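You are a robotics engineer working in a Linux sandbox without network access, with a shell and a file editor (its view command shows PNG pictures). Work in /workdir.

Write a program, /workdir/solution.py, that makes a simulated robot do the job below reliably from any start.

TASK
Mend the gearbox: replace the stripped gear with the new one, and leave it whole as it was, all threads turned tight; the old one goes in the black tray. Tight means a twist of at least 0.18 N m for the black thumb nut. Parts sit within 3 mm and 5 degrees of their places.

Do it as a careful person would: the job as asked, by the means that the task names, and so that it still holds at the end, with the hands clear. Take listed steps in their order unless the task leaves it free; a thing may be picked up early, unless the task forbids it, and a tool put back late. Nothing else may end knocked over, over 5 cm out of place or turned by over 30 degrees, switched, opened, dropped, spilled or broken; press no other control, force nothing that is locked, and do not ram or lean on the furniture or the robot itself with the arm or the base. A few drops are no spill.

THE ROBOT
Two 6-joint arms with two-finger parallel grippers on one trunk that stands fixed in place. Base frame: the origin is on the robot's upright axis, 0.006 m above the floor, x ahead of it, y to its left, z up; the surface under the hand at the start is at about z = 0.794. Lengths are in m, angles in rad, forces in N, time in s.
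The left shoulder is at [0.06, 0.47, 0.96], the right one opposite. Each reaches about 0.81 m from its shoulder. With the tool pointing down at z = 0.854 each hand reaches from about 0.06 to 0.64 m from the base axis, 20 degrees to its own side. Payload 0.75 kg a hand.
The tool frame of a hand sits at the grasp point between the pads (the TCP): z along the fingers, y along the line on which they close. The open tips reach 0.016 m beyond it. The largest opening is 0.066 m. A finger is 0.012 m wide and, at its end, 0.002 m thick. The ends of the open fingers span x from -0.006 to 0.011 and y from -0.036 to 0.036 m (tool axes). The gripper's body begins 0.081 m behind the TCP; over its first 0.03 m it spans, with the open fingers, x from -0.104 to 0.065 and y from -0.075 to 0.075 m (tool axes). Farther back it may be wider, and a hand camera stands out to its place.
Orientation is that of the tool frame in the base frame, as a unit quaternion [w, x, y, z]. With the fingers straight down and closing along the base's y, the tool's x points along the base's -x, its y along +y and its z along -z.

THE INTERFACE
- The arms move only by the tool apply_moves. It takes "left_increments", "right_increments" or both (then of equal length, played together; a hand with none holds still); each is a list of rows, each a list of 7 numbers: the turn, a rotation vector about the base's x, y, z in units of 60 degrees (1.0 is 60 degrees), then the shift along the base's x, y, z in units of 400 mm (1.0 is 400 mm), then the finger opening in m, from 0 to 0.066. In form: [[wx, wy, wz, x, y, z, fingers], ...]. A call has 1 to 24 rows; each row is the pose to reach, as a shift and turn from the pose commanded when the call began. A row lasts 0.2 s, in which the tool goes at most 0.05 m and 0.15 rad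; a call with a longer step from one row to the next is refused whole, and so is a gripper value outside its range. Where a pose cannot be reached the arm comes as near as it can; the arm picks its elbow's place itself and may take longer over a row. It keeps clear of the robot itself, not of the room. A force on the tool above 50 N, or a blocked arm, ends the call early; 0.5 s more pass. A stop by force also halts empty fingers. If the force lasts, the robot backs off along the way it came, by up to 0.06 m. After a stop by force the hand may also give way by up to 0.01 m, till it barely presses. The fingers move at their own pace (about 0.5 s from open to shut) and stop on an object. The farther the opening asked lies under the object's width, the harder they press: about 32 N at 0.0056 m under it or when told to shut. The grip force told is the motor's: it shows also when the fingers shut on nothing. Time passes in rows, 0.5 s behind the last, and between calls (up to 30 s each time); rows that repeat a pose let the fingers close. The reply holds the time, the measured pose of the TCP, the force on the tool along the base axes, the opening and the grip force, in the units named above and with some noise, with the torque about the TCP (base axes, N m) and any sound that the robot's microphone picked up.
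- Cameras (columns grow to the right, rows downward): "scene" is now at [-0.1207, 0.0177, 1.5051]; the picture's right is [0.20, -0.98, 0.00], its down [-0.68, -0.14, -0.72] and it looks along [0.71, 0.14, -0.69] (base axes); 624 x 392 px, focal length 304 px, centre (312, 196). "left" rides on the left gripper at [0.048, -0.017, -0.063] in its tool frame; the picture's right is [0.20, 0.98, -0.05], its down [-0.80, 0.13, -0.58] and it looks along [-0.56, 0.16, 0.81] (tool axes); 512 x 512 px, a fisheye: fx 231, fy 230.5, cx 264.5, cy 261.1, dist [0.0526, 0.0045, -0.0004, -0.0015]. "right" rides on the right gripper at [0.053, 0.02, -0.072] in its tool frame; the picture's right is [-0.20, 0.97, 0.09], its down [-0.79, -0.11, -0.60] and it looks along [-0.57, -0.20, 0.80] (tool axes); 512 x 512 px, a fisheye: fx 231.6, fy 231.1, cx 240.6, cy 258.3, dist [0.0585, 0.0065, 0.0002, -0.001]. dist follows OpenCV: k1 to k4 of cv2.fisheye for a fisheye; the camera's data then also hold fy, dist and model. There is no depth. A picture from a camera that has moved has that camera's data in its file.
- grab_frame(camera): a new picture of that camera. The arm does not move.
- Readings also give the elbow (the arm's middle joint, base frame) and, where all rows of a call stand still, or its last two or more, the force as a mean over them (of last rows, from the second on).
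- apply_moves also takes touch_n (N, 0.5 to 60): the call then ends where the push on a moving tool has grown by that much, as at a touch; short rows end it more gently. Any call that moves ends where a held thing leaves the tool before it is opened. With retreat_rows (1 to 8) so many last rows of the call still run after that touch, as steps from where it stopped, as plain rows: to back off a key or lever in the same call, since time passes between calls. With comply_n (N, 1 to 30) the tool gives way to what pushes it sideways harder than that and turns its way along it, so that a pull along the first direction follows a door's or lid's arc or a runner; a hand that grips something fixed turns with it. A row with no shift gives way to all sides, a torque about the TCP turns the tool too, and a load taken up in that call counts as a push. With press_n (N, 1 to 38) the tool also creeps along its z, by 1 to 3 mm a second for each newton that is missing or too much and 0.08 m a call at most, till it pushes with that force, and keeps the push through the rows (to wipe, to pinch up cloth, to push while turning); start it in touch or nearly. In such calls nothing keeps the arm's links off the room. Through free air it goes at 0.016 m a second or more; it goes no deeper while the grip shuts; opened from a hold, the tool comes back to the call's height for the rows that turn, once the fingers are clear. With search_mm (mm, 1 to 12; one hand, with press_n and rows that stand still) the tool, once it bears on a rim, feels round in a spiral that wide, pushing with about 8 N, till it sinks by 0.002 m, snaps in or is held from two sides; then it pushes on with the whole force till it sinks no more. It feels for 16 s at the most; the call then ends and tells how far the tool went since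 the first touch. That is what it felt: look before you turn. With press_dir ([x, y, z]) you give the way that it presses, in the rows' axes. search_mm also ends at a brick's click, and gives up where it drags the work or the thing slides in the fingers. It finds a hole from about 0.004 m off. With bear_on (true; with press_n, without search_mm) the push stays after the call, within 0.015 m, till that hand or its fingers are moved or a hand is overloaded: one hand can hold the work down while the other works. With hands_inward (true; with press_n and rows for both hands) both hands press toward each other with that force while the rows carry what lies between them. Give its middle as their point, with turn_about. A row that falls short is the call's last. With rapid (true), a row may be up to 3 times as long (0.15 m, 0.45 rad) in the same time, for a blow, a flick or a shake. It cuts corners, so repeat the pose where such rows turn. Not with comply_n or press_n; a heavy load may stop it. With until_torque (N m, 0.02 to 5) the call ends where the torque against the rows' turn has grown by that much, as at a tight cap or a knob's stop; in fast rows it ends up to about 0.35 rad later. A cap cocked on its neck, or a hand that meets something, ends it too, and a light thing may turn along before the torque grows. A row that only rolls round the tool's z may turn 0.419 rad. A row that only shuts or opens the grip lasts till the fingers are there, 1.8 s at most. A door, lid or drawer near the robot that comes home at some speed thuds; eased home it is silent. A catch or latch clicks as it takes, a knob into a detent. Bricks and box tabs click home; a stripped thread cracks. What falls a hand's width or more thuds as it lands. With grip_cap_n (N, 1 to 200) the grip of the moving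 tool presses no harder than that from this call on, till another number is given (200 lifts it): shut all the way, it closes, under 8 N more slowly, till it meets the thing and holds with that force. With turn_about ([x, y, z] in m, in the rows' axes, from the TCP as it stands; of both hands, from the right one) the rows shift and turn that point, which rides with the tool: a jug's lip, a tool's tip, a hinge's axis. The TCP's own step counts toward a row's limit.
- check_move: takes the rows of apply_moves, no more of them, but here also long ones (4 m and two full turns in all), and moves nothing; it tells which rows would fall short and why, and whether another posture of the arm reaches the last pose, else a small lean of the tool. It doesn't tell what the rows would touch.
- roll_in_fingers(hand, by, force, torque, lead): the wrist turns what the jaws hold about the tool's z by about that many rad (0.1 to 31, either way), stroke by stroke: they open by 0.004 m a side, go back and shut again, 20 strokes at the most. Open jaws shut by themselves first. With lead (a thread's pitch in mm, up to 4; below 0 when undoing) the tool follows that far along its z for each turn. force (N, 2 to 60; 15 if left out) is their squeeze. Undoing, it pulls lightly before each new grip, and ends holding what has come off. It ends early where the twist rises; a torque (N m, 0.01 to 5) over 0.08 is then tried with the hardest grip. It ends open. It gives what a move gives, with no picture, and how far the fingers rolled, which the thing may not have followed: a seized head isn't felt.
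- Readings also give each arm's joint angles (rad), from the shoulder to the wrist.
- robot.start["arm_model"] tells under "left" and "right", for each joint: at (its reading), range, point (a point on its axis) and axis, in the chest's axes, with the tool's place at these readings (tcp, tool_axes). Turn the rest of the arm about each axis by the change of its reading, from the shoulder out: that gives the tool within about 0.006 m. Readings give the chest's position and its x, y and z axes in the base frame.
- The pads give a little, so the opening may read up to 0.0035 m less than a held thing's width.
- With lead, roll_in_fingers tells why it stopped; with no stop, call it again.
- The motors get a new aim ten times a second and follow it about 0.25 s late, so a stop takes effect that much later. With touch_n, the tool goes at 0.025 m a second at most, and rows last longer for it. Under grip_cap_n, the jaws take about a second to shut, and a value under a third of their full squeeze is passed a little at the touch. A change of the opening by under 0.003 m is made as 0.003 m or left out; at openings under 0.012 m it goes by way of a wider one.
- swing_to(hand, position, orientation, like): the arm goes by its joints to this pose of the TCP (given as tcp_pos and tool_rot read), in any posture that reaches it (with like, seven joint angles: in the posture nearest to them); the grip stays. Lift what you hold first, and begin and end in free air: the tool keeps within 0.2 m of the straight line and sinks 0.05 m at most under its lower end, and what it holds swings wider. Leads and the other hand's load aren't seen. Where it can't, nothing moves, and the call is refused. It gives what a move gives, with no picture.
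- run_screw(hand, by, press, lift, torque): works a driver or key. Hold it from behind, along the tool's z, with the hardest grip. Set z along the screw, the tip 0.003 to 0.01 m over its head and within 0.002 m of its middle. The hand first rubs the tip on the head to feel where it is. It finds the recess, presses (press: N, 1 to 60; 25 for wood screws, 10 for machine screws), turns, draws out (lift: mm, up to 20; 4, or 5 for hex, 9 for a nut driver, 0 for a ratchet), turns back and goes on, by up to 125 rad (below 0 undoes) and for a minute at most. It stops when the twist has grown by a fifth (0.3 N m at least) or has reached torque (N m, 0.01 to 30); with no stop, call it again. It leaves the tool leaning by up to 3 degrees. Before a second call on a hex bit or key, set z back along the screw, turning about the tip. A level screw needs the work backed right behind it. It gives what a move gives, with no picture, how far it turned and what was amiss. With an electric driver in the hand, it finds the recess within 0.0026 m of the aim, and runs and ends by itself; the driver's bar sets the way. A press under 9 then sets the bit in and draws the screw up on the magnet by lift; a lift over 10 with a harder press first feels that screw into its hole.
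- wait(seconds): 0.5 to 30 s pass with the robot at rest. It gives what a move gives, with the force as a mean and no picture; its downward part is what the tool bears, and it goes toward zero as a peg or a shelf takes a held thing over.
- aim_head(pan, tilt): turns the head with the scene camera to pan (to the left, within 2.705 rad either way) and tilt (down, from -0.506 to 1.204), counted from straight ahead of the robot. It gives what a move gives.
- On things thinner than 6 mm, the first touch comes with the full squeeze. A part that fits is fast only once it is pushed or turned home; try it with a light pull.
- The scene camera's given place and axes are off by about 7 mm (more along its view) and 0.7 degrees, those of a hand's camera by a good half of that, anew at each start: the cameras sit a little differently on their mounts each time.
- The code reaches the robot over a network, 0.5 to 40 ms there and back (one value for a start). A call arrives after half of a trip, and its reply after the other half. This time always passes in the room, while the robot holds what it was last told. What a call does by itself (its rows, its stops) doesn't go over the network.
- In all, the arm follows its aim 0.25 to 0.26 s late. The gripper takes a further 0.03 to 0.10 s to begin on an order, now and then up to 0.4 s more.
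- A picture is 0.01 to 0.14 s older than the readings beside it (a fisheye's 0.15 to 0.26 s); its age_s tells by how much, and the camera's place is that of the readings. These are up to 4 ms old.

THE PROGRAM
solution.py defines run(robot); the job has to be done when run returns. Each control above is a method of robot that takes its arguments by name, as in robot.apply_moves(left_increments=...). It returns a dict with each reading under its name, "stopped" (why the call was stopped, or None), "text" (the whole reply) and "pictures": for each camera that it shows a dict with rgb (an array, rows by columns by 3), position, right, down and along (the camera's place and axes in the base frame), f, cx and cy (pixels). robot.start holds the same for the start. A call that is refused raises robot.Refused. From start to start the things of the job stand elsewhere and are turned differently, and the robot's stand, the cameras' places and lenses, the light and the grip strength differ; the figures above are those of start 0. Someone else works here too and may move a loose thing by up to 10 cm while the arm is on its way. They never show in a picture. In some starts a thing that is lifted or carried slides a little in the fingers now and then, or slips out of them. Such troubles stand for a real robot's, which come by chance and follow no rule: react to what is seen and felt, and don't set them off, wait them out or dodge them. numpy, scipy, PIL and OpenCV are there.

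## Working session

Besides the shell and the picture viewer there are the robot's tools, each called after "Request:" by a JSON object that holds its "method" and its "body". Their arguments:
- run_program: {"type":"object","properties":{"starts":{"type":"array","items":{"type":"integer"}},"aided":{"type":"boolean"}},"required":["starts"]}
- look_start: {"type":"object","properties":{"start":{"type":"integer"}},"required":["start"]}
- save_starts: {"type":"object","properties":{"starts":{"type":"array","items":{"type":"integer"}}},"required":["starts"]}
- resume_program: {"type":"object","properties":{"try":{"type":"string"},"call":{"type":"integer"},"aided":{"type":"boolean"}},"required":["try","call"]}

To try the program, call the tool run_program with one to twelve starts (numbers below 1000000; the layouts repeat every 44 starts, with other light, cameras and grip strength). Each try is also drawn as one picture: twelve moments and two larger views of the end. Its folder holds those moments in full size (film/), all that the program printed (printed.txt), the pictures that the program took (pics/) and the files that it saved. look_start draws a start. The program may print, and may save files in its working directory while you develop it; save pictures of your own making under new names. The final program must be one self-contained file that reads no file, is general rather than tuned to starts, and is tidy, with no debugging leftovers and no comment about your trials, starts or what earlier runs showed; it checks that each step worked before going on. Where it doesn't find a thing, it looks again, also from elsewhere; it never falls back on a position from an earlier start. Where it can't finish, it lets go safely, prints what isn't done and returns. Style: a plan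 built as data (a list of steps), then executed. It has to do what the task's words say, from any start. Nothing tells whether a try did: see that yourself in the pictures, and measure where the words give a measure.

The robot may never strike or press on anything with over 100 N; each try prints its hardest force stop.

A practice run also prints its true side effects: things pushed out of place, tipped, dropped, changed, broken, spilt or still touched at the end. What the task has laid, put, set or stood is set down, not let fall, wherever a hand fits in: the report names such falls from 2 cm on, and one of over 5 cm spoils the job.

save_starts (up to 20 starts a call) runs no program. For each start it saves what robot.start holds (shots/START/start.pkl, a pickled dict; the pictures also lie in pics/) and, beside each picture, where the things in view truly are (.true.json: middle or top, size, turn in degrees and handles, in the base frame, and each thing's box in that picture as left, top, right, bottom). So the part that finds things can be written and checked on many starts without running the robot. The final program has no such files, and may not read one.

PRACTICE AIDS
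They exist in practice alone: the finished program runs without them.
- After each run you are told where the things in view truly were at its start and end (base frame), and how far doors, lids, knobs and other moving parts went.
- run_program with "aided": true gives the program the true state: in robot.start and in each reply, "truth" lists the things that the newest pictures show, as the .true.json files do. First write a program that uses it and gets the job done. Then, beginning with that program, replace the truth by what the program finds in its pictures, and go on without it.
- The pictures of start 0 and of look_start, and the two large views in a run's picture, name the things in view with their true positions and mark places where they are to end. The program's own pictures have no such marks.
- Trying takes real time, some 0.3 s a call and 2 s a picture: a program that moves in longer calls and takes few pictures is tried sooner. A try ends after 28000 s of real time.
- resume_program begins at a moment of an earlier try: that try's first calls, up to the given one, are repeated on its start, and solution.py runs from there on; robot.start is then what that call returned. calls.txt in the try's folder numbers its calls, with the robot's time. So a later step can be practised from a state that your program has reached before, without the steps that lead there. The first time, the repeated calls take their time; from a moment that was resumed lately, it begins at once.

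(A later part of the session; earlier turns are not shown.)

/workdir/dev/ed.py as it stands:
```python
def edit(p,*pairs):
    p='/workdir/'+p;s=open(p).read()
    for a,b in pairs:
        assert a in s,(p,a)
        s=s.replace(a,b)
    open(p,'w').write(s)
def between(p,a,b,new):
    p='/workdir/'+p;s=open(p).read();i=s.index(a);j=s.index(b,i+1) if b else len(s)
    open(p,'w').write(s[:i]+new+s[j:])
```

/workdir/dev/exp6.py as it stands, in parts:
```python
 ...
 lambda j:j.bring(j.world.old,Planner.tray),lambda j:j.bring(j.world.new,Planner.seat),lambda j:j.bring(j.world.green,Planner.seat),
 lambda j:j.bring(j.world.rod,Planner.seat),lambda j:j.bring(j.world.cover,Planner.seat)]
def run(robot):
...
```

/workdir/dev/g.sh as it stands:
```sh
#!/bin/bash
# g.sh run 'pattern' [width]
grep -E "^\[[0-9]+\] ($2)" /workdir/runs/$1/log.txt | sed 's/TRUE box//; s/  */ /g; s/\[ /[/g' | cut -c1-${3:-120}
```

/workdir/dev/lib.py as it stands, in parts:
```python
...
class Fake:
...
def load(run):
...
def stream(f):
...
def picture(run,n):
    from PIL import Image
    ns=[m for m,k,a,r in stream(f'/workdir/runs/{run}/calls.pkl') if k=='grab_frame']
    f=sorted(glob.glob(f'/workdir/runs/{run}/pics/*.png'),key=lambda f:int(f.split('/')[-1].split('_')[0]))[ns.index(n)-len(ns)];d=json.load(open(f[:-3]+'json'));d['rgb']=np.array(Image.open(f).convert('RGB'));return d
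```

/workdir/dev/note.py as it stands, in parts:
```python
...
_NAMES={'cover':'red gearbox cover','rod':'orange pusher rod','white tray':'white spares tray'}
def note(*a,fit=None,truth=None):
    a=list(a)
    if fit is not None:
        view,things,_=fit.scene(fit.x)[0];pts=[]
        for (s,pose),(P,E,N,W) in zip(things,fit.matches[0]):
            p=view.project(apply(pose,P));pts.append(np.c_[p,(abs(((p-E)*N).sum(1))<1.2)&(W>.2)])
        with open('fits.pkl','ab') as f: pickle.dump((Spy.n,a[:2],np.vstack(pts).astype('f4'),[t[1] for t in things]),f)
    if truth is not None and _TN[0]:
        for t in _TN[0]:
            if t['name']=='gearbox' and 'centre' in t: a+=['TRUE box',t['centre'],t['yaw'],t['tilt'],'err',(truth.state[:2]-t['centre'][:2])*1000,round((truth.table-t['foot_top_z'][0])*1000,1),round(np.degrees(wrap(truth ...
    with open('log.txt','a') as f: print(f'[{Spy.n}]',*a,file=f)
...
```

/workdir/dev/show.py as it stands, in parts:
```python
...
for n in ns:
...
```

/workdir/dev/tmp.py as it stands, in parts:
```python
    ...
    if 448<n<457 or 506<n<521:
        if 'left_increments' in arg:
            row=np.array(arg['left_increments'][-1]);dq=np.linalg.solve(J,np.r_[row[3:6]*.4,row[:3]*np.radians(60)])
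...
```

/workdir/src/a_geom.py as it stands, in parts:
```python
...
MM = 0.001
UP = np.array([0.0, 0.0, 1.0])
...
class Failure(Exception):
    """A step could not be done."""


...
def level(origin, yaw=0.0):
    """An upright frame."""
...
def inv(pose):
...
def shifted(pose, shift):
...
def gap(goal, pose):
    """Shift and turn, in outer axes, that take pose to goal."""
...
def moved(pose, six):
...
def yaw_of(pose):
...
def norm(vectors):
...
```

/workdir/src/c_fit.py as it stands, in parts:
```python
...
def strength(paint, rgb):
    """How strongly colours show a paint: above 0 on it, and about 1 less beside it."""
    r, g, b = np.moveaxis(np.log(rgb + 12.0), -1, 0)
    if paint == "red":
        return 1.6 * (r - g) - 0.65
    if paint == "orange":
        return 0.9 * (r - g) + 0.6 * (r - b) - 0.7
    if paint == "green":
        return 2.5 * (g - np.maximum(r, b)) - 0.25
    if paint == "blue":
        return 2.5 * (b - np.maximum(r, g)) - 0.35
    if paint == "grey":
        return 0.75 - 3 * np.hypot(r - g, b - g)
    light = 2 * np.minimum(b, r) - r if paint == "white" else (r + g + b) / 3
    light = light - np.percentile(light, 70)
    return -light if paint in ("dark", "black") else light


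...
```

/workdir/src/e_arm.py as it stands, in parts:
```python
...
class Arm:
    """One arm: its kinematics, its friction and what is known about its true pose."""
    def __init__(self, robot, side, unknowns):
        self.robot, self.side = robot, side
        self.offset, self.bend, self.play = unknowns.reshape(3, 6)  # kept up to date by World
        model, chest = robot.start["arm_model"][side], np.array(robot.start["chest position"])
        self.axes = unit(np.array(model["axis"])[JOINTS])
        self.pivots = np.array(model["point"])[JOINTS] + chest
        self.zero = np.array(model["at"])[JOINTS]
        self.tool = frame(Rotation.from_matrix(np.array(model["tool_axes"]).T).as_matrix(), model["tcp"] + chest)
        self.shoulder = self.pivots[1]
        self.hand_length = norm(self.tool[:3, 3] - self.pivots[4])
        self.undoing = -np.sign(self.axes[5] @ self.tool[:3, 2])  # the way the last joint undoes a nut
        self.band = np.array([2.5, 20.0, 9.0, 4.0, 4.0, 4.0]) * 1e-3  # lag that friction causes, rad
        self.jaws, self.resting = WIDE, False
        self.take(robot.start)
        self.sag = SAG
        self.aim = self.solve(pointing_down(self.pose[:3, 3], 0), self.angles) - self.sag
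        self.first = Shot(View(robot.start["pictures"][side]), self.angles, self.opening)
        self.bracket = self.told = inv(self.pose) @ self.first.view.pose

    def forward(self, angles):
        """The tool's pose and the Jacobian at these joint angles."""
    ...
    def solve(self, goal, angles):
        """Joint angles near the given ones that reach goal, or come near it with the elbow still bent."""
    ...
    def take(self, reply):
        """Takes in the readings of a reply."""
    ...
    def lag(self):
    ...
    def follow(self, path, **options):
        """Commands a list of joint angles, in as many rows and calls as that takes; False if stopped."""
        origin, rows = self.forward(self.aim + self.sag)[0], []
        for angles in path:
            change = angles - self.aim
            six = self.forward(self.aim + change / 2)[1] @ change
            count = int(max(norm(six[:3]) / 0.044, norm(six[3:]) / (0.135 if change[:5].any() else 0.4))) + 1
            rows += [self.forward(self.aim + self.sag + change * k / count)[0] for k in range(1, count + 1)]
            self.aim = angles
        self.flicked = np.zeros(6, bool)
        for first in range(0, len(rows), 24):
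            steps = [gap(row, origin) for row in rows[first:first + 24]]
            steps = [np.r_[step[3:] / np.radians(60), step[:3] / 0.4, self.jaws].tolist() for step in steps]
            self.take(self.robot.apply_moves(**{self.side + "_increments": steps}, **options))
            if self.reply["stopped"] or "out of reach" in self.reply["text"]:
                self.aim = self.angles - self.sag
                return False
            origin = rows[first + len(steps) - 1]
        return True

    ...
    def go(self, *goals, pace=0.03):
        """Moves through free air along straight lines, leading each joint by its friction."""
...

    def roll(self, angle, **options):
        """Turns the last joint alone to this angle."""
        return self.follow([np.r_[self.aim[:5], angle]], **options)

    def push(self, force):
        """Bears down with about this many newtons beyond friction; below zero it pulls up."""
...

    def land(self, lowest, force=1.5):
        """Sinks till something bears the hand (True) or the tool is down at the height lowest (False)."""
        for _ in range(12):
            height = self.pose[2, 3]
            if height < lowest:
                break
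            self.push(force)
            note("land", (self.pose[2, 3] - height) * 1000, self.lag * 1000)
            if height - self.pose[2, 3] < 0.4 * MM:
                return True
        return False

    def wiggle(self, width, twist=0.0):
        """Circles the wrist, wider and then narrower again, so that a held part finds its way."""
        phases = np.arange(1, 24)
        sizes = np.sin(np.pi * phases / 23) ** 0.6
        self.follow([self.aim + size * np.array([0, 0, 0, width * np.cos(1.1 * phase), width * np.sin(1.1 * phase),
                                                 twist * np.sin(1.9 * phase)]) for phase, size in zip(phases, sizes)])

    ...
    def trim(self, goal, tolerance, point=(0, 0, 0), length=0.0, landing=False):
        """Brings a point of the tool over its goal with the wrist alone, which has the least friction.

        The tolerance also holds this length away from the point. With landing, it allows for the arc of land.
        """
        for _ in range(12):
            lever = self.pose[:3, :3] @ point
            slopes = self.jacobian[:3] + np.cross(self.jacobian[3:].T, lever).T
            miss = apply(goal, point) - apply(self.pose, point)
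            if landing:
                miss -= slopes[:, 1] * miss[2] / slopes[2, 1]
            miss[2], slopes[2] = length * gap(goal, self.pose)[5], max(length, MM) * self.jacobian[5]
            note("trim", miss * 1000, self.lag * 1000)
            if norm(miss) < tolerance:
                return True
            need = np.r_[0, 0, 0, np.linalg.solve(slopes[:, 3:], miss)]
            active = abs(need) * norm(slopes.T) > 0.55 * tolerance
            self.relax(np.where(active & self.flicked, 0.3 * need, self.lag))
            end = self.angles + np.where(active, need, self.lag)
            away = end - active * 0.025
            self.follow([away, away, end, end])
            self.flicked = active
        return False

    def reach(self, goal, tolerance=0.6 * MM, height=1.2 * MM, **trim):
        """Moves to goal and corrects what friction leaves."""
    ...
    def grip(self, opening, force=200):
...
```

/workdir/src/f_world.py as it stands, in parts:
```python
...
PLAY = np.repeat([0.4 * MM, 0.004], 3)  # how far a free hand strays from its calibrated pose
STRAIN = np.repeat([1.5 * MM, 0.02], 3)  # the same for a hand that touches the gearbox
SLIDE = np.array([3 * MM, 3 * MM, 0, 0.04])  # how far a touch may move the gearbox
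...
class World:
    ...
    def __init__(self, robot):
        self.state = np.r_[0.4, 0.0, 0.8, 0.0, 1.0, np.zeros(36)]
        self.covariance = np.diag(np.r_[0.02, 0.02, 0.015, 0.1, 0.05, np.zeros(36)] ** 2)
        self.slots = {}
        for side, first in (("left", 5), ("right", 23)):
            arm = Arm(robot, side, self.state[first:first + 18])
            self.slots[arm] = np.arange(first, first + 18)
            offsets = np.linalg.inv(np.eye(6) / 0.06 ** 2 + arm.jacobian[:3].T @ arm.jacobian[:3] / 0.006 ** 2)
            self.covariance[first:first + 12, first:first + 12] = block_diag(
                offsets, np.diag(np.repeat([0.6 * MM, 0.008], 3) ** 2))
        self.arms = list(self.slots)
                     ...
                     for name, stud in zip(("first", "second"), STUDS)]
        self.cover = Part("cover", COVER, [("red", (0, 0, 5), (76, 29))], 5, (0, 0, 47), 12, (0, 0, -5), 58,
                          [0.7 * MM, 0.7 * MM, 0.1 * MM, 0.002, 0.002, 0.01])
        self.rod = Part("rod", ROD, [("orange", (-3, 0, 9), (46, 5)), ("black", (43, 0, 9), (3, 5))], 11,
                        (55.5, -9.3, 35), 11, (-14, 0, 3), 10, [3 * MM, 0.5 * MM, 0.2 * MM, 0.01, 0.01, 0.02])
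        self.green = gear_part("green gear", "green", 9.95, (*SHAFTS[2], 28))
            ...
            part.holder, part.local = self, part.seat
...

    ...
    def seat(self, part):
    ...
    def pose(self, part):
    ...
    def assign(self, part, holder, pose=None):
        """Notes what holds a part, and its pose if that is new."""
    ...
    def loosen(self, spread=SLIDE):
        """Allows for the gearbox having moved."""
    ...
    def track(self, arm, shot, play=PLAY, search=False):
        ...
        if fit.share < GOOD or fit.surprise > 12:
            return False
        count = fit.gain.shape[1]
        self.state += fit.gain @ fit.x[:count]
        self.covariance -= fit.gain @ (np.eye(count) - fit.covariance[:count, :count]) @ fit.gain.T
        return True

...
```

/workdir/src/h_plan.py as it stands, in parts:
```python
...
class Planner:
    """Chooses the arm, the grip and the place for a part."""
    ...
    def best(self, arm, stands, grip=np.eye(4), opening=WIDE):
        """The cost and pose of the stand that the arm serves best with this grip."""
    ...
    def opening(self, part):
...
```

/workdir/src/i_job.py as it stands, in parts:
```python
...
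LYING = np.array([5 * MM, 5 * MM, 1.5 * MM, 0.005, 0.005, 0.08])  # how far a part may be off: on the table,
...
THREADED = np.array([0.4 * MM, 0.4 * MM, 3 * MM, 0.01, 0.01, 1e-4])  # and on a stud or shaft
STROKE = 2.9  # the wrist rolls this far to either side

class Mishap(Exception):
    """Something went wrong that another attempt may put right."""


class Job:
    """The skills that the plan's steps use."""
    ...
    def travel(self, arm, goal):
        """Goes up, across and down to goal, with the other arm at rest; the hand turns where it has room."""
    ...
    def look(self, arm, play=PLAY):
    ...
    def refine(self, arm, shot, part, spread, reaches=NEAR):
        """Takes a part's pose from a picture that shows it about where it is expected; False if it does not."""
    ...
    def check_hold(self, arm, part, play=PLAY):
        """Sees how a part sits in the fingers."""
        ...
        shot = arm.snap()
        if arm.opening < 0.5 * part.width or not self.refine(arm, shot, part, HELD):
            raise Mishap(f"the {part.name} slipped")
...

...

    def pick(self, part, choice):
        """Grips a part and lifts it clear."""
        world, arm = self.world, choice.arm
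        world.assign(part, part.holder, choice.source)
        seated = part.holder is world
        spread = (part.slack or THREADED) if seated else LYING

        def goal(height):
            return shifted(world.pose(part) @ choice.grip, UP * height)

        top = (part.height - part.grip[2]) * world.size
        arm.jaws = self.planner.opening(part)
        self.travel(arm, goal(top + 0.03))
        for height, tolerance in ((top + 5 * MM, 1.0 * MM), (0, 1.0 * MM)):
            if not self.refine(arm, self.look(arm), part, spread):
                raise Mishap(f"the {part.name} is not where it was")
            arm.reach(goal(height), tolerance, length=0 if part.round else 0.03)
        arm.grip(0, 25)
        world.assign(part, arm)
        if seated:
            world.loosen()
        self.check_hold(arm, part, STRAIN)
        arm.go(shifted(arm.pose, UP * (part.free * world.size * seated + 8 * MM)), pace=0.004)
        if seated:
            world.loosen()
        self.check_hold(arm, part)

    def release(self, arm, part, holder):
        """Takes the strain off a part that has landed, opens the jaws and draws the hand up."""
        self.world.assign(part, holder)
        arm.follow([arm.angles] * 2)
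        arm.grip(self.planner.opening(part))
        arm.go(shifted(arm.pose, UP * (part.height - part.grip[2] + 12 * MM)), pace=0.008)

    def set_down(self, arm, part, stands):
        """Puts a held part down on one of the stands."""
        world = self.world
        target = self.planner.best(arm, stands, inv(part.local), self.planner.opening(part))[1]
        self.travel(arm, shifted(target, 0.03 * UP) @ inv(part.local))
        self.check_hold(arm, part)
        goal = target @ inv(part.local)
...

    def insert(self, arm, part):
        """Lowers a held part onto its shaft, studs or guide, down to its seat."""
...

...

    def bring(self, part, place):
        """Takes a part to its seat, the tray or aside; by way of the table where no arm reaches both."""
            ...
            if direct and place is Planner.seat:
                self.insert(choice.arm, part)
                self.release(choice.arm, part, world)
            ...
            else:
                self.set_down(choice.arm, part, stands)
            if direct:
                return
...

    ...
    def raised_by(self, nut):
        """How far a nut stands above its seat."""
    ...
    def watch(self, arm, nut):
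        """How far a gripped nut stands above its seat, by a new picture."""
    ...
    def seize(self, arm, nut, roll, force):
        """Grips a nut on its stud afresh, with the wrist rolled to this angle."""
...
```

```bash
cd /workdir/dev; cat > fric.py <<'E'
from lib import *
for run in sys.argv[1:]:
  st=pickle.load(open(f'/workdir/runs/{run}/ck1.pkl','rb'))['start']
  for s in('left','right'):
    a=Arm(Fake(st),s,np.zeros(18));C=a.forward(a.aim+a.sag)[0];D=[];prev=a.angles
    for n,k,arg,r in stream(f'/workdir/runs/{run}/calls.pkl'):
        if k!='apply_moves' or s+'_increments' not in arg:continue
        if r['stopped']:break
        a.take(r);row=np.array(arg[s+'_increments'][-1]);C=moved(C,np.r_[row[3:6]*.4,row[:3]*np.radians(60)])
        q=a.solve(C,a.angles);D.append(np.r_[q-a.angles,a.angles-prev,-a.jacobian[2,1],a.jacobian[2,2],a.opening]);prev=a.angles
    D=np.array(D)
    for j in (1,2):
        out=[]
        for lo,hi in ((.25,.4),(.4,.46),(.46,.52),(.52,.6)):
            m=(abs(D[:,12])>lo)&(abs(D[:,12])<hi);u=D[m&(D[:,6+j]>.004),j]*1e3;d=D[m&(D[:,6+j]<-.004),j]*1e3
            out.append(f'{np.percentile(u,[25,50,75]).round() if len(u)>2 else ""}{np.percentile(d,[25,50,75]).round() if len(d)>2 else ""}'.replace('.','').ljust(28))
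        print(run[-2:],s[0],j,*out)
E
python3 fric.py 016_start21 016_start35
```

```text
21 l 1 [19 20 24][-26 -21 -13]      [ 7 13 14][-32 -11  -7]      [4 7 9][-40 -38 -37]         [ 0  5 10][-45 -40 -17]     
21 l 2 [ 3  7 13][-7 -6 -4]         [-2  1  8][-11  -2  -1]      [ 5  8 12][-8 -5 -1]         [-5 -1  5][-8  1  8]        
21 r 1                                                           [-38 -35 -32]                [ 9 11 16][-41 -20  -2]     
21 r 2                                                           [-15 -14  -3]                [-3  1  5][-2  2  3]        
35 l 1                                                           [ 4  7 11][-24 -14 -11]      [ 9 12 14]                  
35 l 2                                                           [-3  2  9][-8 -2  1]         [-7 -5 -2][-24 -20  -7]     
35 r 1                              [-26 -26  -5]                [ 9 12 13][-34 -33 -15]      [ 5  8 14][-43 -40 -39]     
35 r 2                              [-3  1  2]                   [-3  0  5][-14  -4  -1]      [-10  -2   1][-18 -12  -4]  
```

```bash
cd /workdir; grep -h REPLY runs/01[56]*/log.txt | cut -c1-330 | head -5; cd dev; python3 - <<'E'
from ed import *
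edit('src/a_geom.py',('''    """A step could not be done."""
''','''    """A step cannot be done."""


class Mishap(Exception):
    """Something went wrong that another attempt may put right."""
'''))
edit('src/i_job.py',('''class Mishap(Exception):
    """Something went wrong that another attempt may put right."""


''',''))
edit('src/c_fit.py',('''    return -light if paint in ("dark", "black") else light''','''    return light * {"dark": -1, "black": -1, "toothed": 1.7}.get(paint, 1)'''))
edit('src/e_arm.py',('[2.5, 20.0, 9.0,','[2.5, 22.0, 9.0,'),('0.3 * need','0.6 * need'),
('''; False if stopped."""''','''."""'''),
('''                return False
            origin = rows[first + len(steps) - 1]
        return True
''','''                raise Mishap(self.reply["stopped"] or "a place is out of reach")
            origin = rows[first + len(steps) - 1]
'''),
('''    def roll(self, angle, **options):''','''    def roll(self, angle):'''),
('''        return self.follow([np.r_[self.aim[:5], angle]], **options)''','''        self.follow([np.r_[self.aim[:5], angle]])'''))
between('src/e_arm.py','    def land(','    def wiggle(','''    def land(self, lowest):
        """Sinks till something bears the hand (True) or the tool is down at the height lowest (False)."""
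        stalled = False
        while self.pose[2, 3] > lowest:
            height = self.pose[2, 3]
            self.push(3.5 if stalled else 1.3)
            note("land", (self.pose[2, 3] - height) * 1000, self.lag * 1000)
            still = height - self.pose[2, 3] < 0.5 * MM
            if still and stalled:
                self.push(1.3)
                return True
            stalled = still
        return False

''')
edit('src/f_world.py',('12, (0, 0, -5), 58','12, (0, 0, -2.5), 58'),('11, (-14, 0, 3), 10','11, (27, 0, 2), 10'))
between('src/i_job.py','    def pick(','    def release(','''    def pick(self, part, choice):
        """Grips a part and lifts it clear."""
        world, arm = self.world, choice.arm
        world.assign(part, part.holder, choice.source)
        seated = part.holder is world
        spread, length = (part.slack or THREADED) if seated else LYING, 0 if part.round else 0.03

        def goal(height):
            return shifted(world.pose(part) @ choice.grip, UP * height)

        def see():
            if not self.refine(arm, self.look(arm), part, spread) or seated and not self.tracked:
                raise Mishap(f"the {part.name} is not where it was")

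        top = (part.height - part.grip[2]) * world.size
        arm.jaws = self.planner.opening(part)
        self.travel(arm, goal(top + 0.03))
        see()
        arm.reach(goal(top + 5 * MM), MM, 3 * MM, length=length)
        see()
        if seated or part.grip[2] > 0:
            arm.reach(goal(0), MM, length=length)
        else:
            arm.reach(goal(2 * MM - part.grip[2]), MM, 2 * MM, length=length)
            arm.land(goal(-4 * MM)[2, 3])
            note("tips", gap(goal(0), arm.pose) * 1000)
            arm.push(0)
        arm.grip(0, 25)
        world.assign(part, arm)
        world.loosen(SLIDE * seated)
        self.check_hold(arm, part, STRAIN)
        low = arm.pose
        arm.go(shifted(low, UP * (part.free * world.size * seated + 8 * MM)), pace=0.004)
        world.loosen(SLIDE * seated)
        self.check_hold(arm, part)
        if seated and not self.tracked:
            arm.go(low, pace=0.004)
            self.release(arm, part, world)
            raise Mishap(f"the gearbox moved with the {part.name}")

''')
edit('src/i_job.py',('if arm.opening < 0.5 * part.width or not','if abs(arm.opening + 1.2 * MM - part.width * self.world.size) > 3 * MM or not'))
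between('src/i_job.py','    def insert(','    def bring(','''    def insert(self, arm, part, target, depth):
        """Lowers a held part onto its shaft, studs or guide, till it is at most depth above target."""
        world = self.world
        target = inv(world.box) @ target
        mouth, length = part.free * world.size, 0 if part.round else 0.7 * part.half[0]

        def goal(height):
            return shifted(world.box @ target, UP * height) @ inv(part.local)

        def see(play):
            self.check_hold(arm, part, play)
            if not self.tracked:
                raise Mishap("the gearbox is not where it was")

        see(PLAY)
        for _ in range(3):
            arm.reach(goal(mouth + 4 * MM), 1.5 * MM, 2.5 * MM, point=part.local[:3, 3], length=length)
            see(PLAY)
            arm.trim(goal(mouth), 0.6 * MM, part.local[:3, 3], length, landing=True)
            for width in (0, 0.014, 0.02, 0.026):
                if width:
                    arm.wiggle(width, 1.5 * width * (not part.round))
                if not arm.land(goal(min(mouth, self.raised_by(part)) - 3 * MM)[2, 3]):
                    arm.go(goal(0), pace=0.004)
                    arm.land(goal(-4 * MM)[2, 3])
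                note("down", width, self.raised_by(part) * 1000, gap(goal(0), arm.pose) * 1000)
                if self.raised_by(part) < depth:
                    break
            world.loosen()
            see(STRAIN)
            note("seen", self.raised_by(part) * 1000, gap(goal(0), arm.pose) * 1000)
            if self.raised_by(part) < depth and norm(gap(goal(0), arm.pose)[:2]) < 2.5 * MM:
                return
            arm.go(shifted(arm.pose, UP * (mouth + 5 * MM - self.raised_by(part))), pace=0.004)
        raise Mishap(f"the {part.name} does not go into its seat")

    def fit(self, arm, part):
        """Puts a held part into its seat."""
        world = self.world
        target = self.planner.best(arm, self.planner.seat(part), inv(part.local), self.planner.opening(part))[1]
        self.travel(arm, shifted(target, UP * (part.free + 0.025)) @ inv(part.local))
        if part in world.nuts:
            self.start_thread(arm, part)
            return
        self.insert(arm, part, target, 1.8 * MM)
        self.release(arm, part, world)
        part.local = part.seat
        world.loosen()
        self.refine(arm, self.look(arm), part, np.maximum(part.slack or 0, THREADED))
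        note("seated", gap(part.local, part.seat) * 1000)

''')
between('src/i_job.py','                self.insert(choice.arm, part)','            else:\n                self.set_down','                self.fit(choice.arm, part)\n')
open('/workdir/src/i_job.py','a').write('')
s=open('/workdir/src/i_job.py').read().rstrip()+'''

    def start_thread(self, arm, nut):
        """Sets a held nut on its stud and gives it a first turn."""
        world = self.world
        arm.roll(STROKE * arm.undoing)
        target = level(world.seat(nut)[:3, 3], yaw_of(world.pose(nut)))
        self.insert(arm, nut, target, nut.free * world.size + 1.8 * MM)
        arm.roll(-STROKE * arm.undoing)
        self.watch(arm, nut)

    def screw_on(self, nut):
        world = self.world
        self.bring(nut, Planner.seat)
        arm = nut.holder
        for stroke in range(10):
            height = self.raised_by(nut)
            self.seize(arm, nut, STROKE * arm.undoing, 12)
            if height < 1.6 * MM:
                arm.push(4)
                for angle in np.arange(STROKE, -STROKE, -0.12):
                    arm.roll(angle * arm.undoing)
                    note("twist", round(arm.angles[5], 3), arm.lag * 1000, arm.reply[arm.side + "_moment"])
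                    if -arm.lag[5] * arm.undoing > 0.018:
                        self.watch(arm, nut)
                        arm.roll(arm.angles[5])
                        arm.grip(0)
                        arm.push(12)
                        for _ in range(12):
                            arm.roll(arm.angles[5] - 0.045 * arm.undoing)
                            note("twist", round(arm.angles[5], 3), arm.lag * 1000, arm.reply[arm.side + "_moment"])
                        self.watch(arm, nut)
                        self.release(arm, nut, world)
                        return
            else:
                arm.push(1)
                arm.roll(-STROKE * arm.undoing)
            self.watch(arm, nut)
        self.release(arm, nut, world)


'''
open('/workdir/src/i_job.py','w').write(s)
edit('dev/exp6.py',('lambda j:j.bring(j.world.cover,Planner.seat)]','lambda j:j.bring(j.world.cover,Planner.seat),\n lambda j:j.screw_on(j.world.nuts[0]),lambda j:j.screw_on(j.world.nuts[1])]'))
edit('dev/note.py',("def note(*a,fit=None,truth=None):\n    a=list(a)","def note(*a,fit=None,truth=None):\n    a=[round(float(x),4 if abs(x)<.1 else 2) if isinstance(x,(float,np.floating)) else x for x in a]"))
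E
cd ..; echo "016_start21 8" > dev/resume.txt; ./build.sh dev/note.py dev/exp6.py; sed -n '471,474p' runs/016_start21/calls.txt | cut -c1-80
```

```text
[273] REPLY apply_moves stopped in row 5 (left hand): the held thing left the tool; the commanded pose is now the measured one []
[348] REPLY apply_moves stopped in row 3 (right hand): the arm was blocked; the commanded pose is now the measured one []
471 624.5 s grab_frame
472 625.7 s wait
473 626.8 s apply_moves
474 630.4 s apply_moves
```

Request:
{"method": "resume_program", "body": {"try": "016_start21", "call": 472, "aided": true}}

```text
start 21: the program ran to its end; ended at 1030 s after 372 calls; force stops 0; side effects: pusher nut0 is still touched; picture: runs/017_start21/film.png
truly, at the start (base frame, m): gearbox middle [0.374, 0.091, 0.82], turned -106.0 degrees; blue gear middle [0.39, 0.125, 0.813], turned -106.0 degrees; new gear middle [0.457, -0.097, 0.803], turned 78.0 degrees; green gear middle [0.375, 0.072, 0.827], turned -106.0 degrees; orange pusher rod middle [0.351, 0.041, 0.83], turned -106.0 degrees; red gearbox cover middle [0.374, 0.091, 0.839], turned -106.0 degrees; black thumb nut middle [0.373, 0.156, 0.85], turned -175.0 degrees; black thumb nut middle [0.376, 0.03, 0.849], turned 24.0 degrees; stripped gear middle [0.382, 0.098, 0.82], turned -106.0 degrees; black tray top [0.41, 0.282, 0.795], turned -18.0 degrees; white spares tray middle [0.459, -0.081, 0.796], turned -81.0 degrees; black tray middle [0.41, 0.282, 0.803], turned -18.0 degrees; dart magazine middle [0.701, -0.03, 0.805], turned -93.0 degrees
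truly, at the end (base frame, m): gearbox middle [0.364, 0.093, 0.823], turned -104.0 degrees; blue gear middle [0.379, 0.127, 0.817], turned -105.0 degrees; new gear middle [0.372, 0.101, 0.823], turned 170.0 degrees; green gear middle [0.365, 0.075, 0.83], turned -91.0 degrees; orange pusher rod middle [0.342, 0.043, 0.832], turned -104.0 degrees; red gearbox cover middle [0.362, 0.093, 0.842], turned -104.0 degrees; black thumb nut middle [0.358, 0.158, 0.849], turned -30.0 degrees; black thumb nut middle [0.319, 0.222, 0.798], turned -22.0 degrees; stripped gear middle [0.407, 0.285, 0.804], turned -65.0 degrees; black tray top [0.41, 0.282, 0.795], turned -18.0 degrees; black tray middle [0.41, 0.282, 0.803], turned -18.0 degrees; white spares tray middle [0.459, -0.081, 0.796], turned -81.0 degrees; dart magazine middle [0.701, -0.03, 0.805], turned -93.0 degrees; balance charger middle [0.733, 0.268, 0.808], turned -91.0 degrees; red charge wire middle [0.782, 0.189, 0.799]; yellow battery pack middle [0.765, 0.34, 0.803], turned -78.0 degrees
truly, parts that move: left flywheel turns from 0 (shut) to 360 (open) degrees: 0 at the start, 0 to 0 on the way, 0 at the end; upper feed lip turns from 0 (shut) to 10 (open) degrees: -0 at the start, -0 to -0 on the way, -0 at the end; magazine follower slides from 0 (shut) to 68 (open) mm: -0 at the start, -0 to -0 on the way, -0 at the end
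11 the first nut slipped
```

```bash
cd /workdir; dev/g.sh 017_start21 'CHECK|choice|relay|hold|down|seen|seated|tips|nut|twist|REPLY' 200 | sed 's/\(True\|False\) .* err/\1/' | cut -c1-110; tail -4 runs/017_start21/log.txt | cut -c1-150
```

```text
[472] choice green gear left 2.39 [0. 0. 0.] [369.1 74.6 821.3]
[495] hold 0.017 [2.3 0.1 21.9] [3.3 -0.4 0. ] False [0.8 0.8] 3.3 -0.2 0.961
[498] hold 0.017 [2.1 0.1 22.4] [4.7 3.1 0. ] False [0.8 0.8] 3.3 -0.2 0.961
[503] hold 0.0168 [2. 0. 22.8] [1.2 -1.8 -0. ] True [0.9 0.8] 3.2 -0.1 0.961
[509] hold 0.0168 [1.8 0. 22.8] [0.2 -9.4 0. ] True [0.9 0.7] 3.2 -0.1 0.961
[523] down 0 -0.6 [0.1 0. 0.6 1.7 1.3 -0.5]
[525] hold 0.0168 [2.2 0.1 22.3] [2.5 -12.6 0. ] True [1.2 0.7] 3.2 -0.1 0.961
[525] seen 0.0998 [0.4 -0.3 -0.1 4.8 2.8 -1.7]
[530] seated [0.2 0. -0.6 -0.3 2.8 0. ]
[531] CHECKPOINT 9 call 531 t 686.4 cpu 2
[531] choice rod left 2.45 [0. 0. 0.] [346.2 42.9 827.9]
[550] hold 0.0087 [28.6 0.3 17.1] [11. -1.3 -12.1] False [0.9 0.4] 3.2 -0.2 0.961
[553] hold 0.0087 [28.5 0.2 16.7] [7.3 18.4 -9.7] False [0.9 0.4] 3.2 -0.2 0.961
[559] hold 0.0087 [28.5 0.1 17. ] [-0.6 8.1 -6.3] True [0.8 0.4] 3.2 -0.2 0.961
[565] hold 0.0087 [28.5 0.1 17.1] [-2. 2.8 -5.5] True [0.7 0.4] 3.2 -0.2 0.961
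[580] down 0 -0.6 [-0.5 -0.2 0.7 -2.7 2.4 -3.3]
[582] hold 0.0087 [28.7 0. 17.4] [-1.1 -9.9 -3.1] True [1. 0.4] 3.2 -0.2 0.961
[582] seen -0.69 [-0.1 -0.3 0.4 11.6 0.1 -4.6]
[587] seated [-0. 0.1 -0.7 -0.9 -3.4 5.8]
[588] CHECKPOINT 10 call 588 t 751.2 cpu 3
[588] choice cover left 0.66 [0. 0. 0.] [367.7 92.1 839.4]
[605] tips [-0.3 0.6 -2.4 -3.7 -10.2 -1.7]
[609] hold 0.0552 [2. 0. 15.9] [-5.2 1.3 2.2] False [1. 0.3] 3.1 -0.2 0.961
[612] hold 0.0552 [2. 0. 15.9] [-5.7 1.2 2. ] True [0.9 0.3] 3.2 -0.2 0.961
[618] hold 0.0552 [2. 0. 15.9] [-3.9 1.3 2.2] True [0.9 0.5] 3.2 -0.2 0.962
[622] hold 0.0552 [1.9 0. 15.9] [-3.7 1.6 2.3] True [0.9 0.6] 3.4 -0.2 0.962
[629] down 0 -1.65 [0.1 -0.3 1.6 -3.5 1. 2.9]
[631] hold 0.0552 [1.8 -0. 15.9] [-0.7 -6.3 0.8] True [1.1 0.7] 3.4 -0.2 0.962
[631] seen -0.3 [0.4 -0.7 0.3 8.1 16.6 3.5]
[636] seated [-0.4 0.1 -0.1 -0.1 -0.2 -6. ]
[637] CHECKPOINT 11 call 637 t 807.4 cpu 6
[637] choice first nut left 0.35 [0. 0. 0.] [364.7 157.1 844.2]
[658] hold 0.023 [-0.6 -0. 16.2] [0.4 12.3 -0. ] False [0.5 1. ] 3.2 0.0 0.961
[661] hold 0.023 [-0.6 -0. 16.3] [0.7 11.1 -0. ] False [0.5 1. ] 3.2 0.0 0.961
[667] hold 0.023 [-0.7 -0. 16.4] [1.3 10.2 -0. ] True [0.4 1. ] 3.2 -0.0 0.961
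[675] hold 0.0232 [-0.7 -0. 16.3] [-0.4 2.4 0. ] True [0.4 1.1] 3.1 -0.0 0.961
[682] down 0 5.39 [0.4 -0.9 -5.4 -20.6 -15.4 7.1]
[684] hold 0.023 [0.2 0. 16.3] [-1.2 34.9 0. ] True [-0.2 1.6] 3.1 -0.0 0.961
[684] seen 5.77 [-0.5 0. -5.8 1.4 -4.5 7.8]
[687] hold 0.023 [0.2 0. 15.7] [3.5 43.2 -0.1] True [-0.5 1.3] 3.1 -0.1 0.961
[687] nut 4.43 0.023 [0.9 22.4 12.6 0.9 -0.3 -3. ]
[696] hold 0.0235 [0.4 -0. 20.2] [-1.1 5.8 -0. ] True [-0.6 1.4] 3.1 -0.1 0.961
[696] nut 3.6 0.0235 [3.2 21.8 2.6 -6.7 4.2 2. ]
[709] hold 0.0232 [0.7 0. 20.3] [0.8 20.2 -0. ] True [-0.7 1.5] 3.1 -0.1 0.961
[709] nut 2.86 0.0232 [1.9 20.9 -0.4 -1.8 -3.1 -6. ]
[720] hold 0.0235 [1.6 -0. 19. ] [1.8 14.5 0. ] True [-0.7 1.6] 3.1 0.0 0.961
[720] nut 2.16 0.0235 [1.8 22.4 1.7 -5.7 0.3 4. ]
[728] hold 0.0235 [0.5 -0. 19.8] [0.3 18.8 -0. ] True [-0.8 1.6] 3.1 0.1 0.961
[728] nut 1.06 0.0235 [2.5 19.6 -1.3 -7. -6.4 2. ]
[735] twist 2.9 [1.6 41.7 1. 4.6 3.2 1. ] [0.05, 0.08, -0.01]
[736] twist 2.79 [1.7 41.3 1.2 4.7 3.4 -7. ] [-0.07, 0.06, 0.05]
[737] twist 2.67 [1.3 40.8 1.6 6.5 3.5 -9. ] [-0.06, 0.04, 0.04]
[738] twist 2.55 [1.4 40.9 1.5 6.6 3.4 -13. ] [0.05, 0.15, 0.04]
[739] twist 2.43 [1.3 41.1 0.8 6.5 4.8 -8. ] [0.17, 0.14, -0.02]
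[740] twist 2.31 [1.4 41.1 0.9 6.6 4.9 -6. ] [0.18, 0.08, 0.02]
[741] twist 2.18 [1.6 40.9 1.1 6.7 5.2 -3. ] [0.16, 0.08, 0.01]
[742] twist 2.07 [1.8 41.3 0.4 6.7 6.5 -6. ] [0.22, 0.18, 0.02]
[743] twist 1.95 [2.6 41.3 0.5 5. 6.6 -6. ] [0.21, 0.15, -0.01]
[744] twist 1.82 [2.9 41. 1. 4.4 8. -2. ] [0.18, 0.13, -0.02]
[745] twist 1.7 [2.9 40.6 1.2 4.4 8.4 -3. ] [0.18, 0.16, 0.0]
[746] twist 1.59 [3. 41. 0.5 4.4 9.7 -8. ] [0.22, 0.18, -0.02]
[747] twist 1.46 [2.9 41.3 -0.8 4.4 12.1 -1. ] [0.17, 0.15, 0.02]
[748] twist 1.34 [2.9 40.9 -0.5 4.4 12.4 -2. ] [0.21, 0.19, -0.04]
[749] twist 1.23 [3.6 41. -1.1 2.6 14. -5. ] [0.25, 0.14, -0.01]
[750] twist 1.1 [3.4 41.5 -4.1 2.6 18.8 -3. ] [0.22, 0.12, 0.03]
[751] twist 0.98 [3.8 41.3 -3.9 1.7 19. -3. ] [0.2, 0.12, -0.02]
[752] twist 0.86 [4.5 41.2 -4.2 -0.4 19.8 -0. ] [0.23, 0.11, 0.01]
[753] twist 0.74 [5. 41.1 -4. -2.2 20. 3. ] [0.18, 0.11, -0.05]
[754] twist 0.62 [5.6 41. -3.9 -4. 20.1 4. ] [0.25, 0.1, -0.01]
[755] twist 0.5 [5.4 40.8 -3.9 -4.1 20.2 -3. ] [-0.1, -0.13, -0.01]
[756] twist 0.38 [5.4 40.9 -4.2 -5. 22. 3. ] [-0.01, -0.11, 0.02]
[757] twist 0.26 [5.3 41. -4.3 -5.1 21.8 3. ] [-0.05, -0.06, 0.01]
[758] twist 0.14 [4.9 39.6 -2.3 -5.2 19.4 4. ] [-0.14, -0.24, -0.02]
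[759] twist 0.017 [6.5 39.7 -2.6 -9.4 20.1 3. ] [0.07, 0.15, 0.02]
[760] twist -0.11 [6.3 39.6 -2.4 -9.4 19.4 6. ] [-0.08, -0.1, 0.05]
[761] twist -0.23 [6.8 39.3 -2.4 -11.3 19.5 7. ] [-0.06, 0.01, 0.01]
[762] twist -0.35 [7. 39.4 -2.5 -12.2 19.4 7. ] [-0.11, -0.14, 0.01]
[763] twist -0.46 [7. 40. -2.8 -12.2 18.1 4. ] [-0.04, 0.07, -0.03]
[764] twist -0.59 [7.5 40. -2.8 -14. 18.1 15. ] [-0.15, -0.23, 0.0]
[765] twist -0.71 [8.4 39.2 -1.9 -16.4 17. 9. ] [-0.07, 0.05, 0.01]
[766] twist -0.83 [8.3 39.3 -2. -16.5 16.9 11. ] [-0.14, -0.04, 0.05]
[767] twist -0.95 [8.9 38.7 -1. -18.2 15.1 9. ] [-0.09, -0.01, 0.0]
[768] twist -1.07 [8.9 38.6 -1.3 -18.2 15. 6. ] [-0.05, 0.0, -0.02]
[769] twist -1.19 [8.6 37.8 0.1 -18.3 13.1 9. ] [-0.13, -0.06, 0.05]
[770] twist -1.31 [6.9 37.4 0.8 -14.2 11.8 6. ] [-0.11, -0.03, 0.04]
[771] twist -1.43 [7.6 37.5 0.5 -16. 11.5 11. ] [-0.05, -0.12, 0.0]
[772] twist -1.54 [6.9 37.3 0.6 -14.2 11.7 3. ] [0.0, -0.05, 0.04]
[773] twist -1.66 [6.7 35.8 3.1 -14.3 7.8 3. ] [-0.1, -0.03, 0.03]
[774] twist -1.78 [6.7 36. 2.8 -14.3 7.5 4. ] [-0.17, -0.13, 0.07]
[775] twist -1.91 [6.7 36.1 2.5 -14.3 7.3 6. ] [-0.15, -0.09, 0.04]
[776] twist -2.02 [5.6 35.8 2.9 -11. 6.7 5. ] [-0.21, -0.1, 0.06]
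[777] twist -2.15 [5.7 35.8 2.8 -10.9 6.5 9. ] [-0.19, -0.08, 0.03]
[778] twist -2.26 [5.7 34.6 4.4 -10.9 4.4 0. ] [-0.17, -0.19, 0.03]
[779] twist -2.38 [6.2 32.9 6.1 -10.7 1.5 -1. ] [-0.2, -0.19, 0.09]
[780] twist -2.5 [5.7 32.3 6.7 -8.9 0.4 3. ] [-0.15, -0.11, 0.02]
[781] twist -2.62 [3.6 32.2 6.6 -4.4 0.4 -0. ] [-0.1, -0.07, 0.04]
[782] twist -2.74 [3.9 32.4 6.4 -4.2 0.1 -2. ] [-0.19, -0.17, 0.05]
[783] twist -2.86 [4.1 32. 6.9 -4.1 -0.7 -3. ] [-0.22, -0.16, 0.01]
[785] hold 0.0232 [1.2 -0. 18.6] [0.6 19.2 0. ] True [-0.6 1.7] 3.1 0.1 0.961
[785] nut 0.22 0.0232 [4.1 32. 6.9 -4.1 -0.7 1. ]
[794] twist 2.9 [-2.1 38.8 2.2 4.1 -7.3 4. ] [-0.1, -0.08, -0.03]
[795] twist 2.79 [-2. 38.7 2.3 4.2 -7.2 -7. ] [0.15, 0.18, 0.04]
[796] twist 2.67 [-2. 38.7 2.3 4.2 -7.2 -12. ] [0.1, 0.22, 0.03]
[797] twist 2.55 [-2. 38.5 2.3 4.2 -7.1 -10. ] [0.13, 0.17, -0.01]
[798] twist 2.43 [-1.9 38.7 1.3 4.2 -5.8 -8. ] [0.18, 0.22, 0.01]
[799] twist 2.31 [-1.9 38.7 1.2 4.2 -5.9 -9. ] [0.15, 0.23, 0.07]
[800] twist 2.19 [-1.9 38.5 1.2 4.2 -5.8 -12. ] [0.09, 0.13, 0.04]
[801] twist 2.07 [-2. 38.5 1.2 4.2 -5.8 -13. ] [0.12, 0.17, 0.04]
[802] twist 1.95 [-0.6 38.1 -0.1 -0.1 -2.2 -6. ] [0.16, 0.19, 0.0]
[803] twist 1.83 [-0.9 38.1 -0.1 -0.2 -2.2 -9. ] [0.04, 0.03, 0.03]
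[804] twist 1.71 [-0.9 38.1 -0.2 -0.2 -2.2 -7. ] [0.06, 0.1, 0.04]
[805] twist 1.59 [-0.9 37.9 -0.2 -0.2 -2.1 -8. ] [0.12, 0.14, 0.03]
[806] twist 1.46 [1.2 37.9 -3. -4.7 3.3 -3. ] [0.25, 0.2, -0.02]
[807] twist 1.35 [0.2 37.8 -3.8 -1.7 4.5 -6. ] [0.23, 0.26, 0.04]
[808] twist 1.22 [0.6 37.7 -3.7 -3. 4.6 -2. ] [0.01, 0.06, 0.06]
[809] twist 1.1 [0.5 37.8 -3.9 -3. 4.4 -5. ] [-0.04, -0.01, 0.04]
[810] twist 0.98 [1.5 37.6 -3.9 -4.6 4.5 3. ] [0.31, 0.14, 0.04]
[811] twist 0.86 [3.1 37.6 -4. -8.7 4.4 3. ] [0.34, 0.17, 0.0]
[812] twist 0.74 [1.5 37.9 -4.8 -4.6 5.8 -4. ] [0.22, 0.1, 0.05]
[813] twist 0.61 [3.2 37.8 -4.9 -8.7 5.7 6. ] [0.28, 0.09, -0.02]
[814] twist 0.49 [3.5 38.2 -5.5 -9.6 6.6 8. ] [0.25, -0.02, 0.02]
[815] twist 0.38 [3.7 38.3 -5.6 -9.5 6.4 -0. ] [0.0, -0.04, 0.06]
[816] twist 0.25 [4.7 38.3 -5.6 -11.9 6.4 10. ] [0.37, 0.08, 0.01]
[817] twist 0.13 [4.7 38.3 -5.6 -11.9 6.4 6. ] [-0.09, 0.07, 0.06]
[818] twist 0.01 [4.8 38.7 -5.9 -11.9 6. 10. ] [0.01, 0.14, 0.02]
[819] twist -0.1 [4.8 38.7 -5.9 -11.9 6. 5. ] [-0.03, 0.1, 0.03]
[820] twist -0.23 [4.8 38.7 -5.9 -11.9 6. 5. ] [-0.03, 0.1, 0.02]
[821] twist -0.34 [4.9 38.6 -5.9 -11.9 6.1 4. ] [0.07, 0.06, 0.01]
[822] twist -0.47 [4.9 38.6 -5.9 -11.9 6.1 8. ] [0.09, -0.02, 0.0]
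[823] twist -0.58 [6.7 38.3 -5.8 -15.9 6.3 3. ] [0.02, 0.13, 0.05]
[824] twist -0.71 [6.6 38.3 -5.9 -16. 6.2 7. ] [0.08, 0.08, 0.0]
[825] twist -0.82 [6.6 37.7 -4.8 -16. 5.4 4. ] [-0.11, 0.1, 0.02]
[826] twist -0.95 [7. 37.2 -4. -16.8 4.2 9. ] [-0.03, -0.04, 0.05]
[827] twist -1.06 [7. 37.2 -3.9 -16.8 4.2 3. ] [0.01, -0.07, 0.11]
[828] twist -1.18 [7. 36.7 -3.6 -16.8 4. 0. ] [-0.07, 0.04, 0.15]
[829] twist -1.29 [6.9 34.8 -0.4 -16.9 -0.3 -7. ] [0.04, 0.02, 0.15]
[830] twist -1.41 [6.6 34.1 -0. -17. -0.5 -8. ] [0.01, 0.03, 0.23]
[831] twist -1.53 [6.9 33.4 -0.4 -15.8 -0.5 -11. ] [-0.09, 0.05, 0.21]
[832] twist -1.66 [6.7 32.4 -0.1 -14. -0.7 -5. ] [0.07, 0.11, 0.25]
[833] twist -1.77 [6.8 30.4 1.3 -13.9 -0.3 -10. ] [0.02, 0.01, 0.22]
[834] twist -1.89 [6.3 30.3 0.8 -9.1 1. -15. ] [0.06, 0.11, 0.29]
[835] twist -2.0 [9.2 29.3 2. -8.3 1.6 -15. ] [0.02, 0.13, 0.3]
[836] twist -2.13 [10.6 27. 6.3 -8.6 1. -11. ] [-0.17, -0.15, 0.22]
[837] twist -2.25 [11.4 26.3 7.1 -7. 2.5 -12. ] [0.0, -0.02, 0.23]
[838] twist -2.37 [10.2 25.4 10. -1.8 5.2 -10. ] [-0.07, -0.12, 0.18]
[839] twist -2.49 [7.9 25.1 11.2 2.2 4.7 -11. ] [0.03, -0.1, 0.13]
[840] twist -2.62 [7.3 25.4 12.2 -1.7 5.3 -5. ] [-0.09, -0.24, 0.13]
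[841] twist -2.73 [6. 25.5 12.7 -3.2 8.2 -12. ] [-0.01, -0.16, 0.2]
[842] twist -2.84 [2.4 26. 13. -3. 8.2 -17. ] [0.07, -0.13, 0.24]
[839] twist -2.49 [  7.9  25.1  11.2   2.2   4.7 -11. ] [0.03, -0.1, 0.13]
[840] twist -2.62 [ 7.3 25.4 12.2 -1.7  5.3 -5. ] [-0.09, -0.24, 0.13]
[841] twist -2.73 [  6.   25.5  12.7  -3.2   8.2 -12. ] [-0.01, -0.16, 0.2]
[842] twist -2.84 [  2.4  26.   13.   -3.    8.2 -17. ] [0.07, -0.13, 0.24]
```

```bash
cd /workdir/dev; python3 - <<'E'
from lib import *
for n,k,a,r in stream('/workdir/runs/017_start21/calls.pkl'):
    if n>825 and k!='grab_frame' and n%2:print(n,r['left_opening'],r['left_grip_force'],r['left_tcp_pos'],r['left_moment'])
E
python3 show.py 017_start21 684 687 785 844 z=160 && echo ok
```

```text
827 0.0235 9.4 [0.3638, 0.1595, 0.8633] [0.01, -0.07, 0.11]
829 0.0235 9.9 [0.3638, 0.1594, 0.8632] [0.04, 0.02, 0.15]
831 0.0232 10.0 [0.3638, 0.1597, 0.8626] [-0.09, 0.05, 0.21]
833 0.0235 9.7 [0.3642, 0.1597, 0.8617] [0.02, 0.01, 0.22]
835 0.0235 10.3 [0.366, 0.1608, 0.8614] [0.02, 0.13, 0.3]
837 0.023 9.9 [0.368, 0.1605, 0.8614] [0.0, -0.02, 0.23]
839 0.0214 9.1 [0.3693, 0.1594, 0.8619] [0.03, -0.1, 0.13]
841 0.0191 9.3 [0.369, 0.1573, 0.8625] [-0.01, -0.16, 0.2]
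843 0.0179 10.1 [0.3678, 0.1559, 0.8628] [-0.08, -0.24, 0.16]
ok
```

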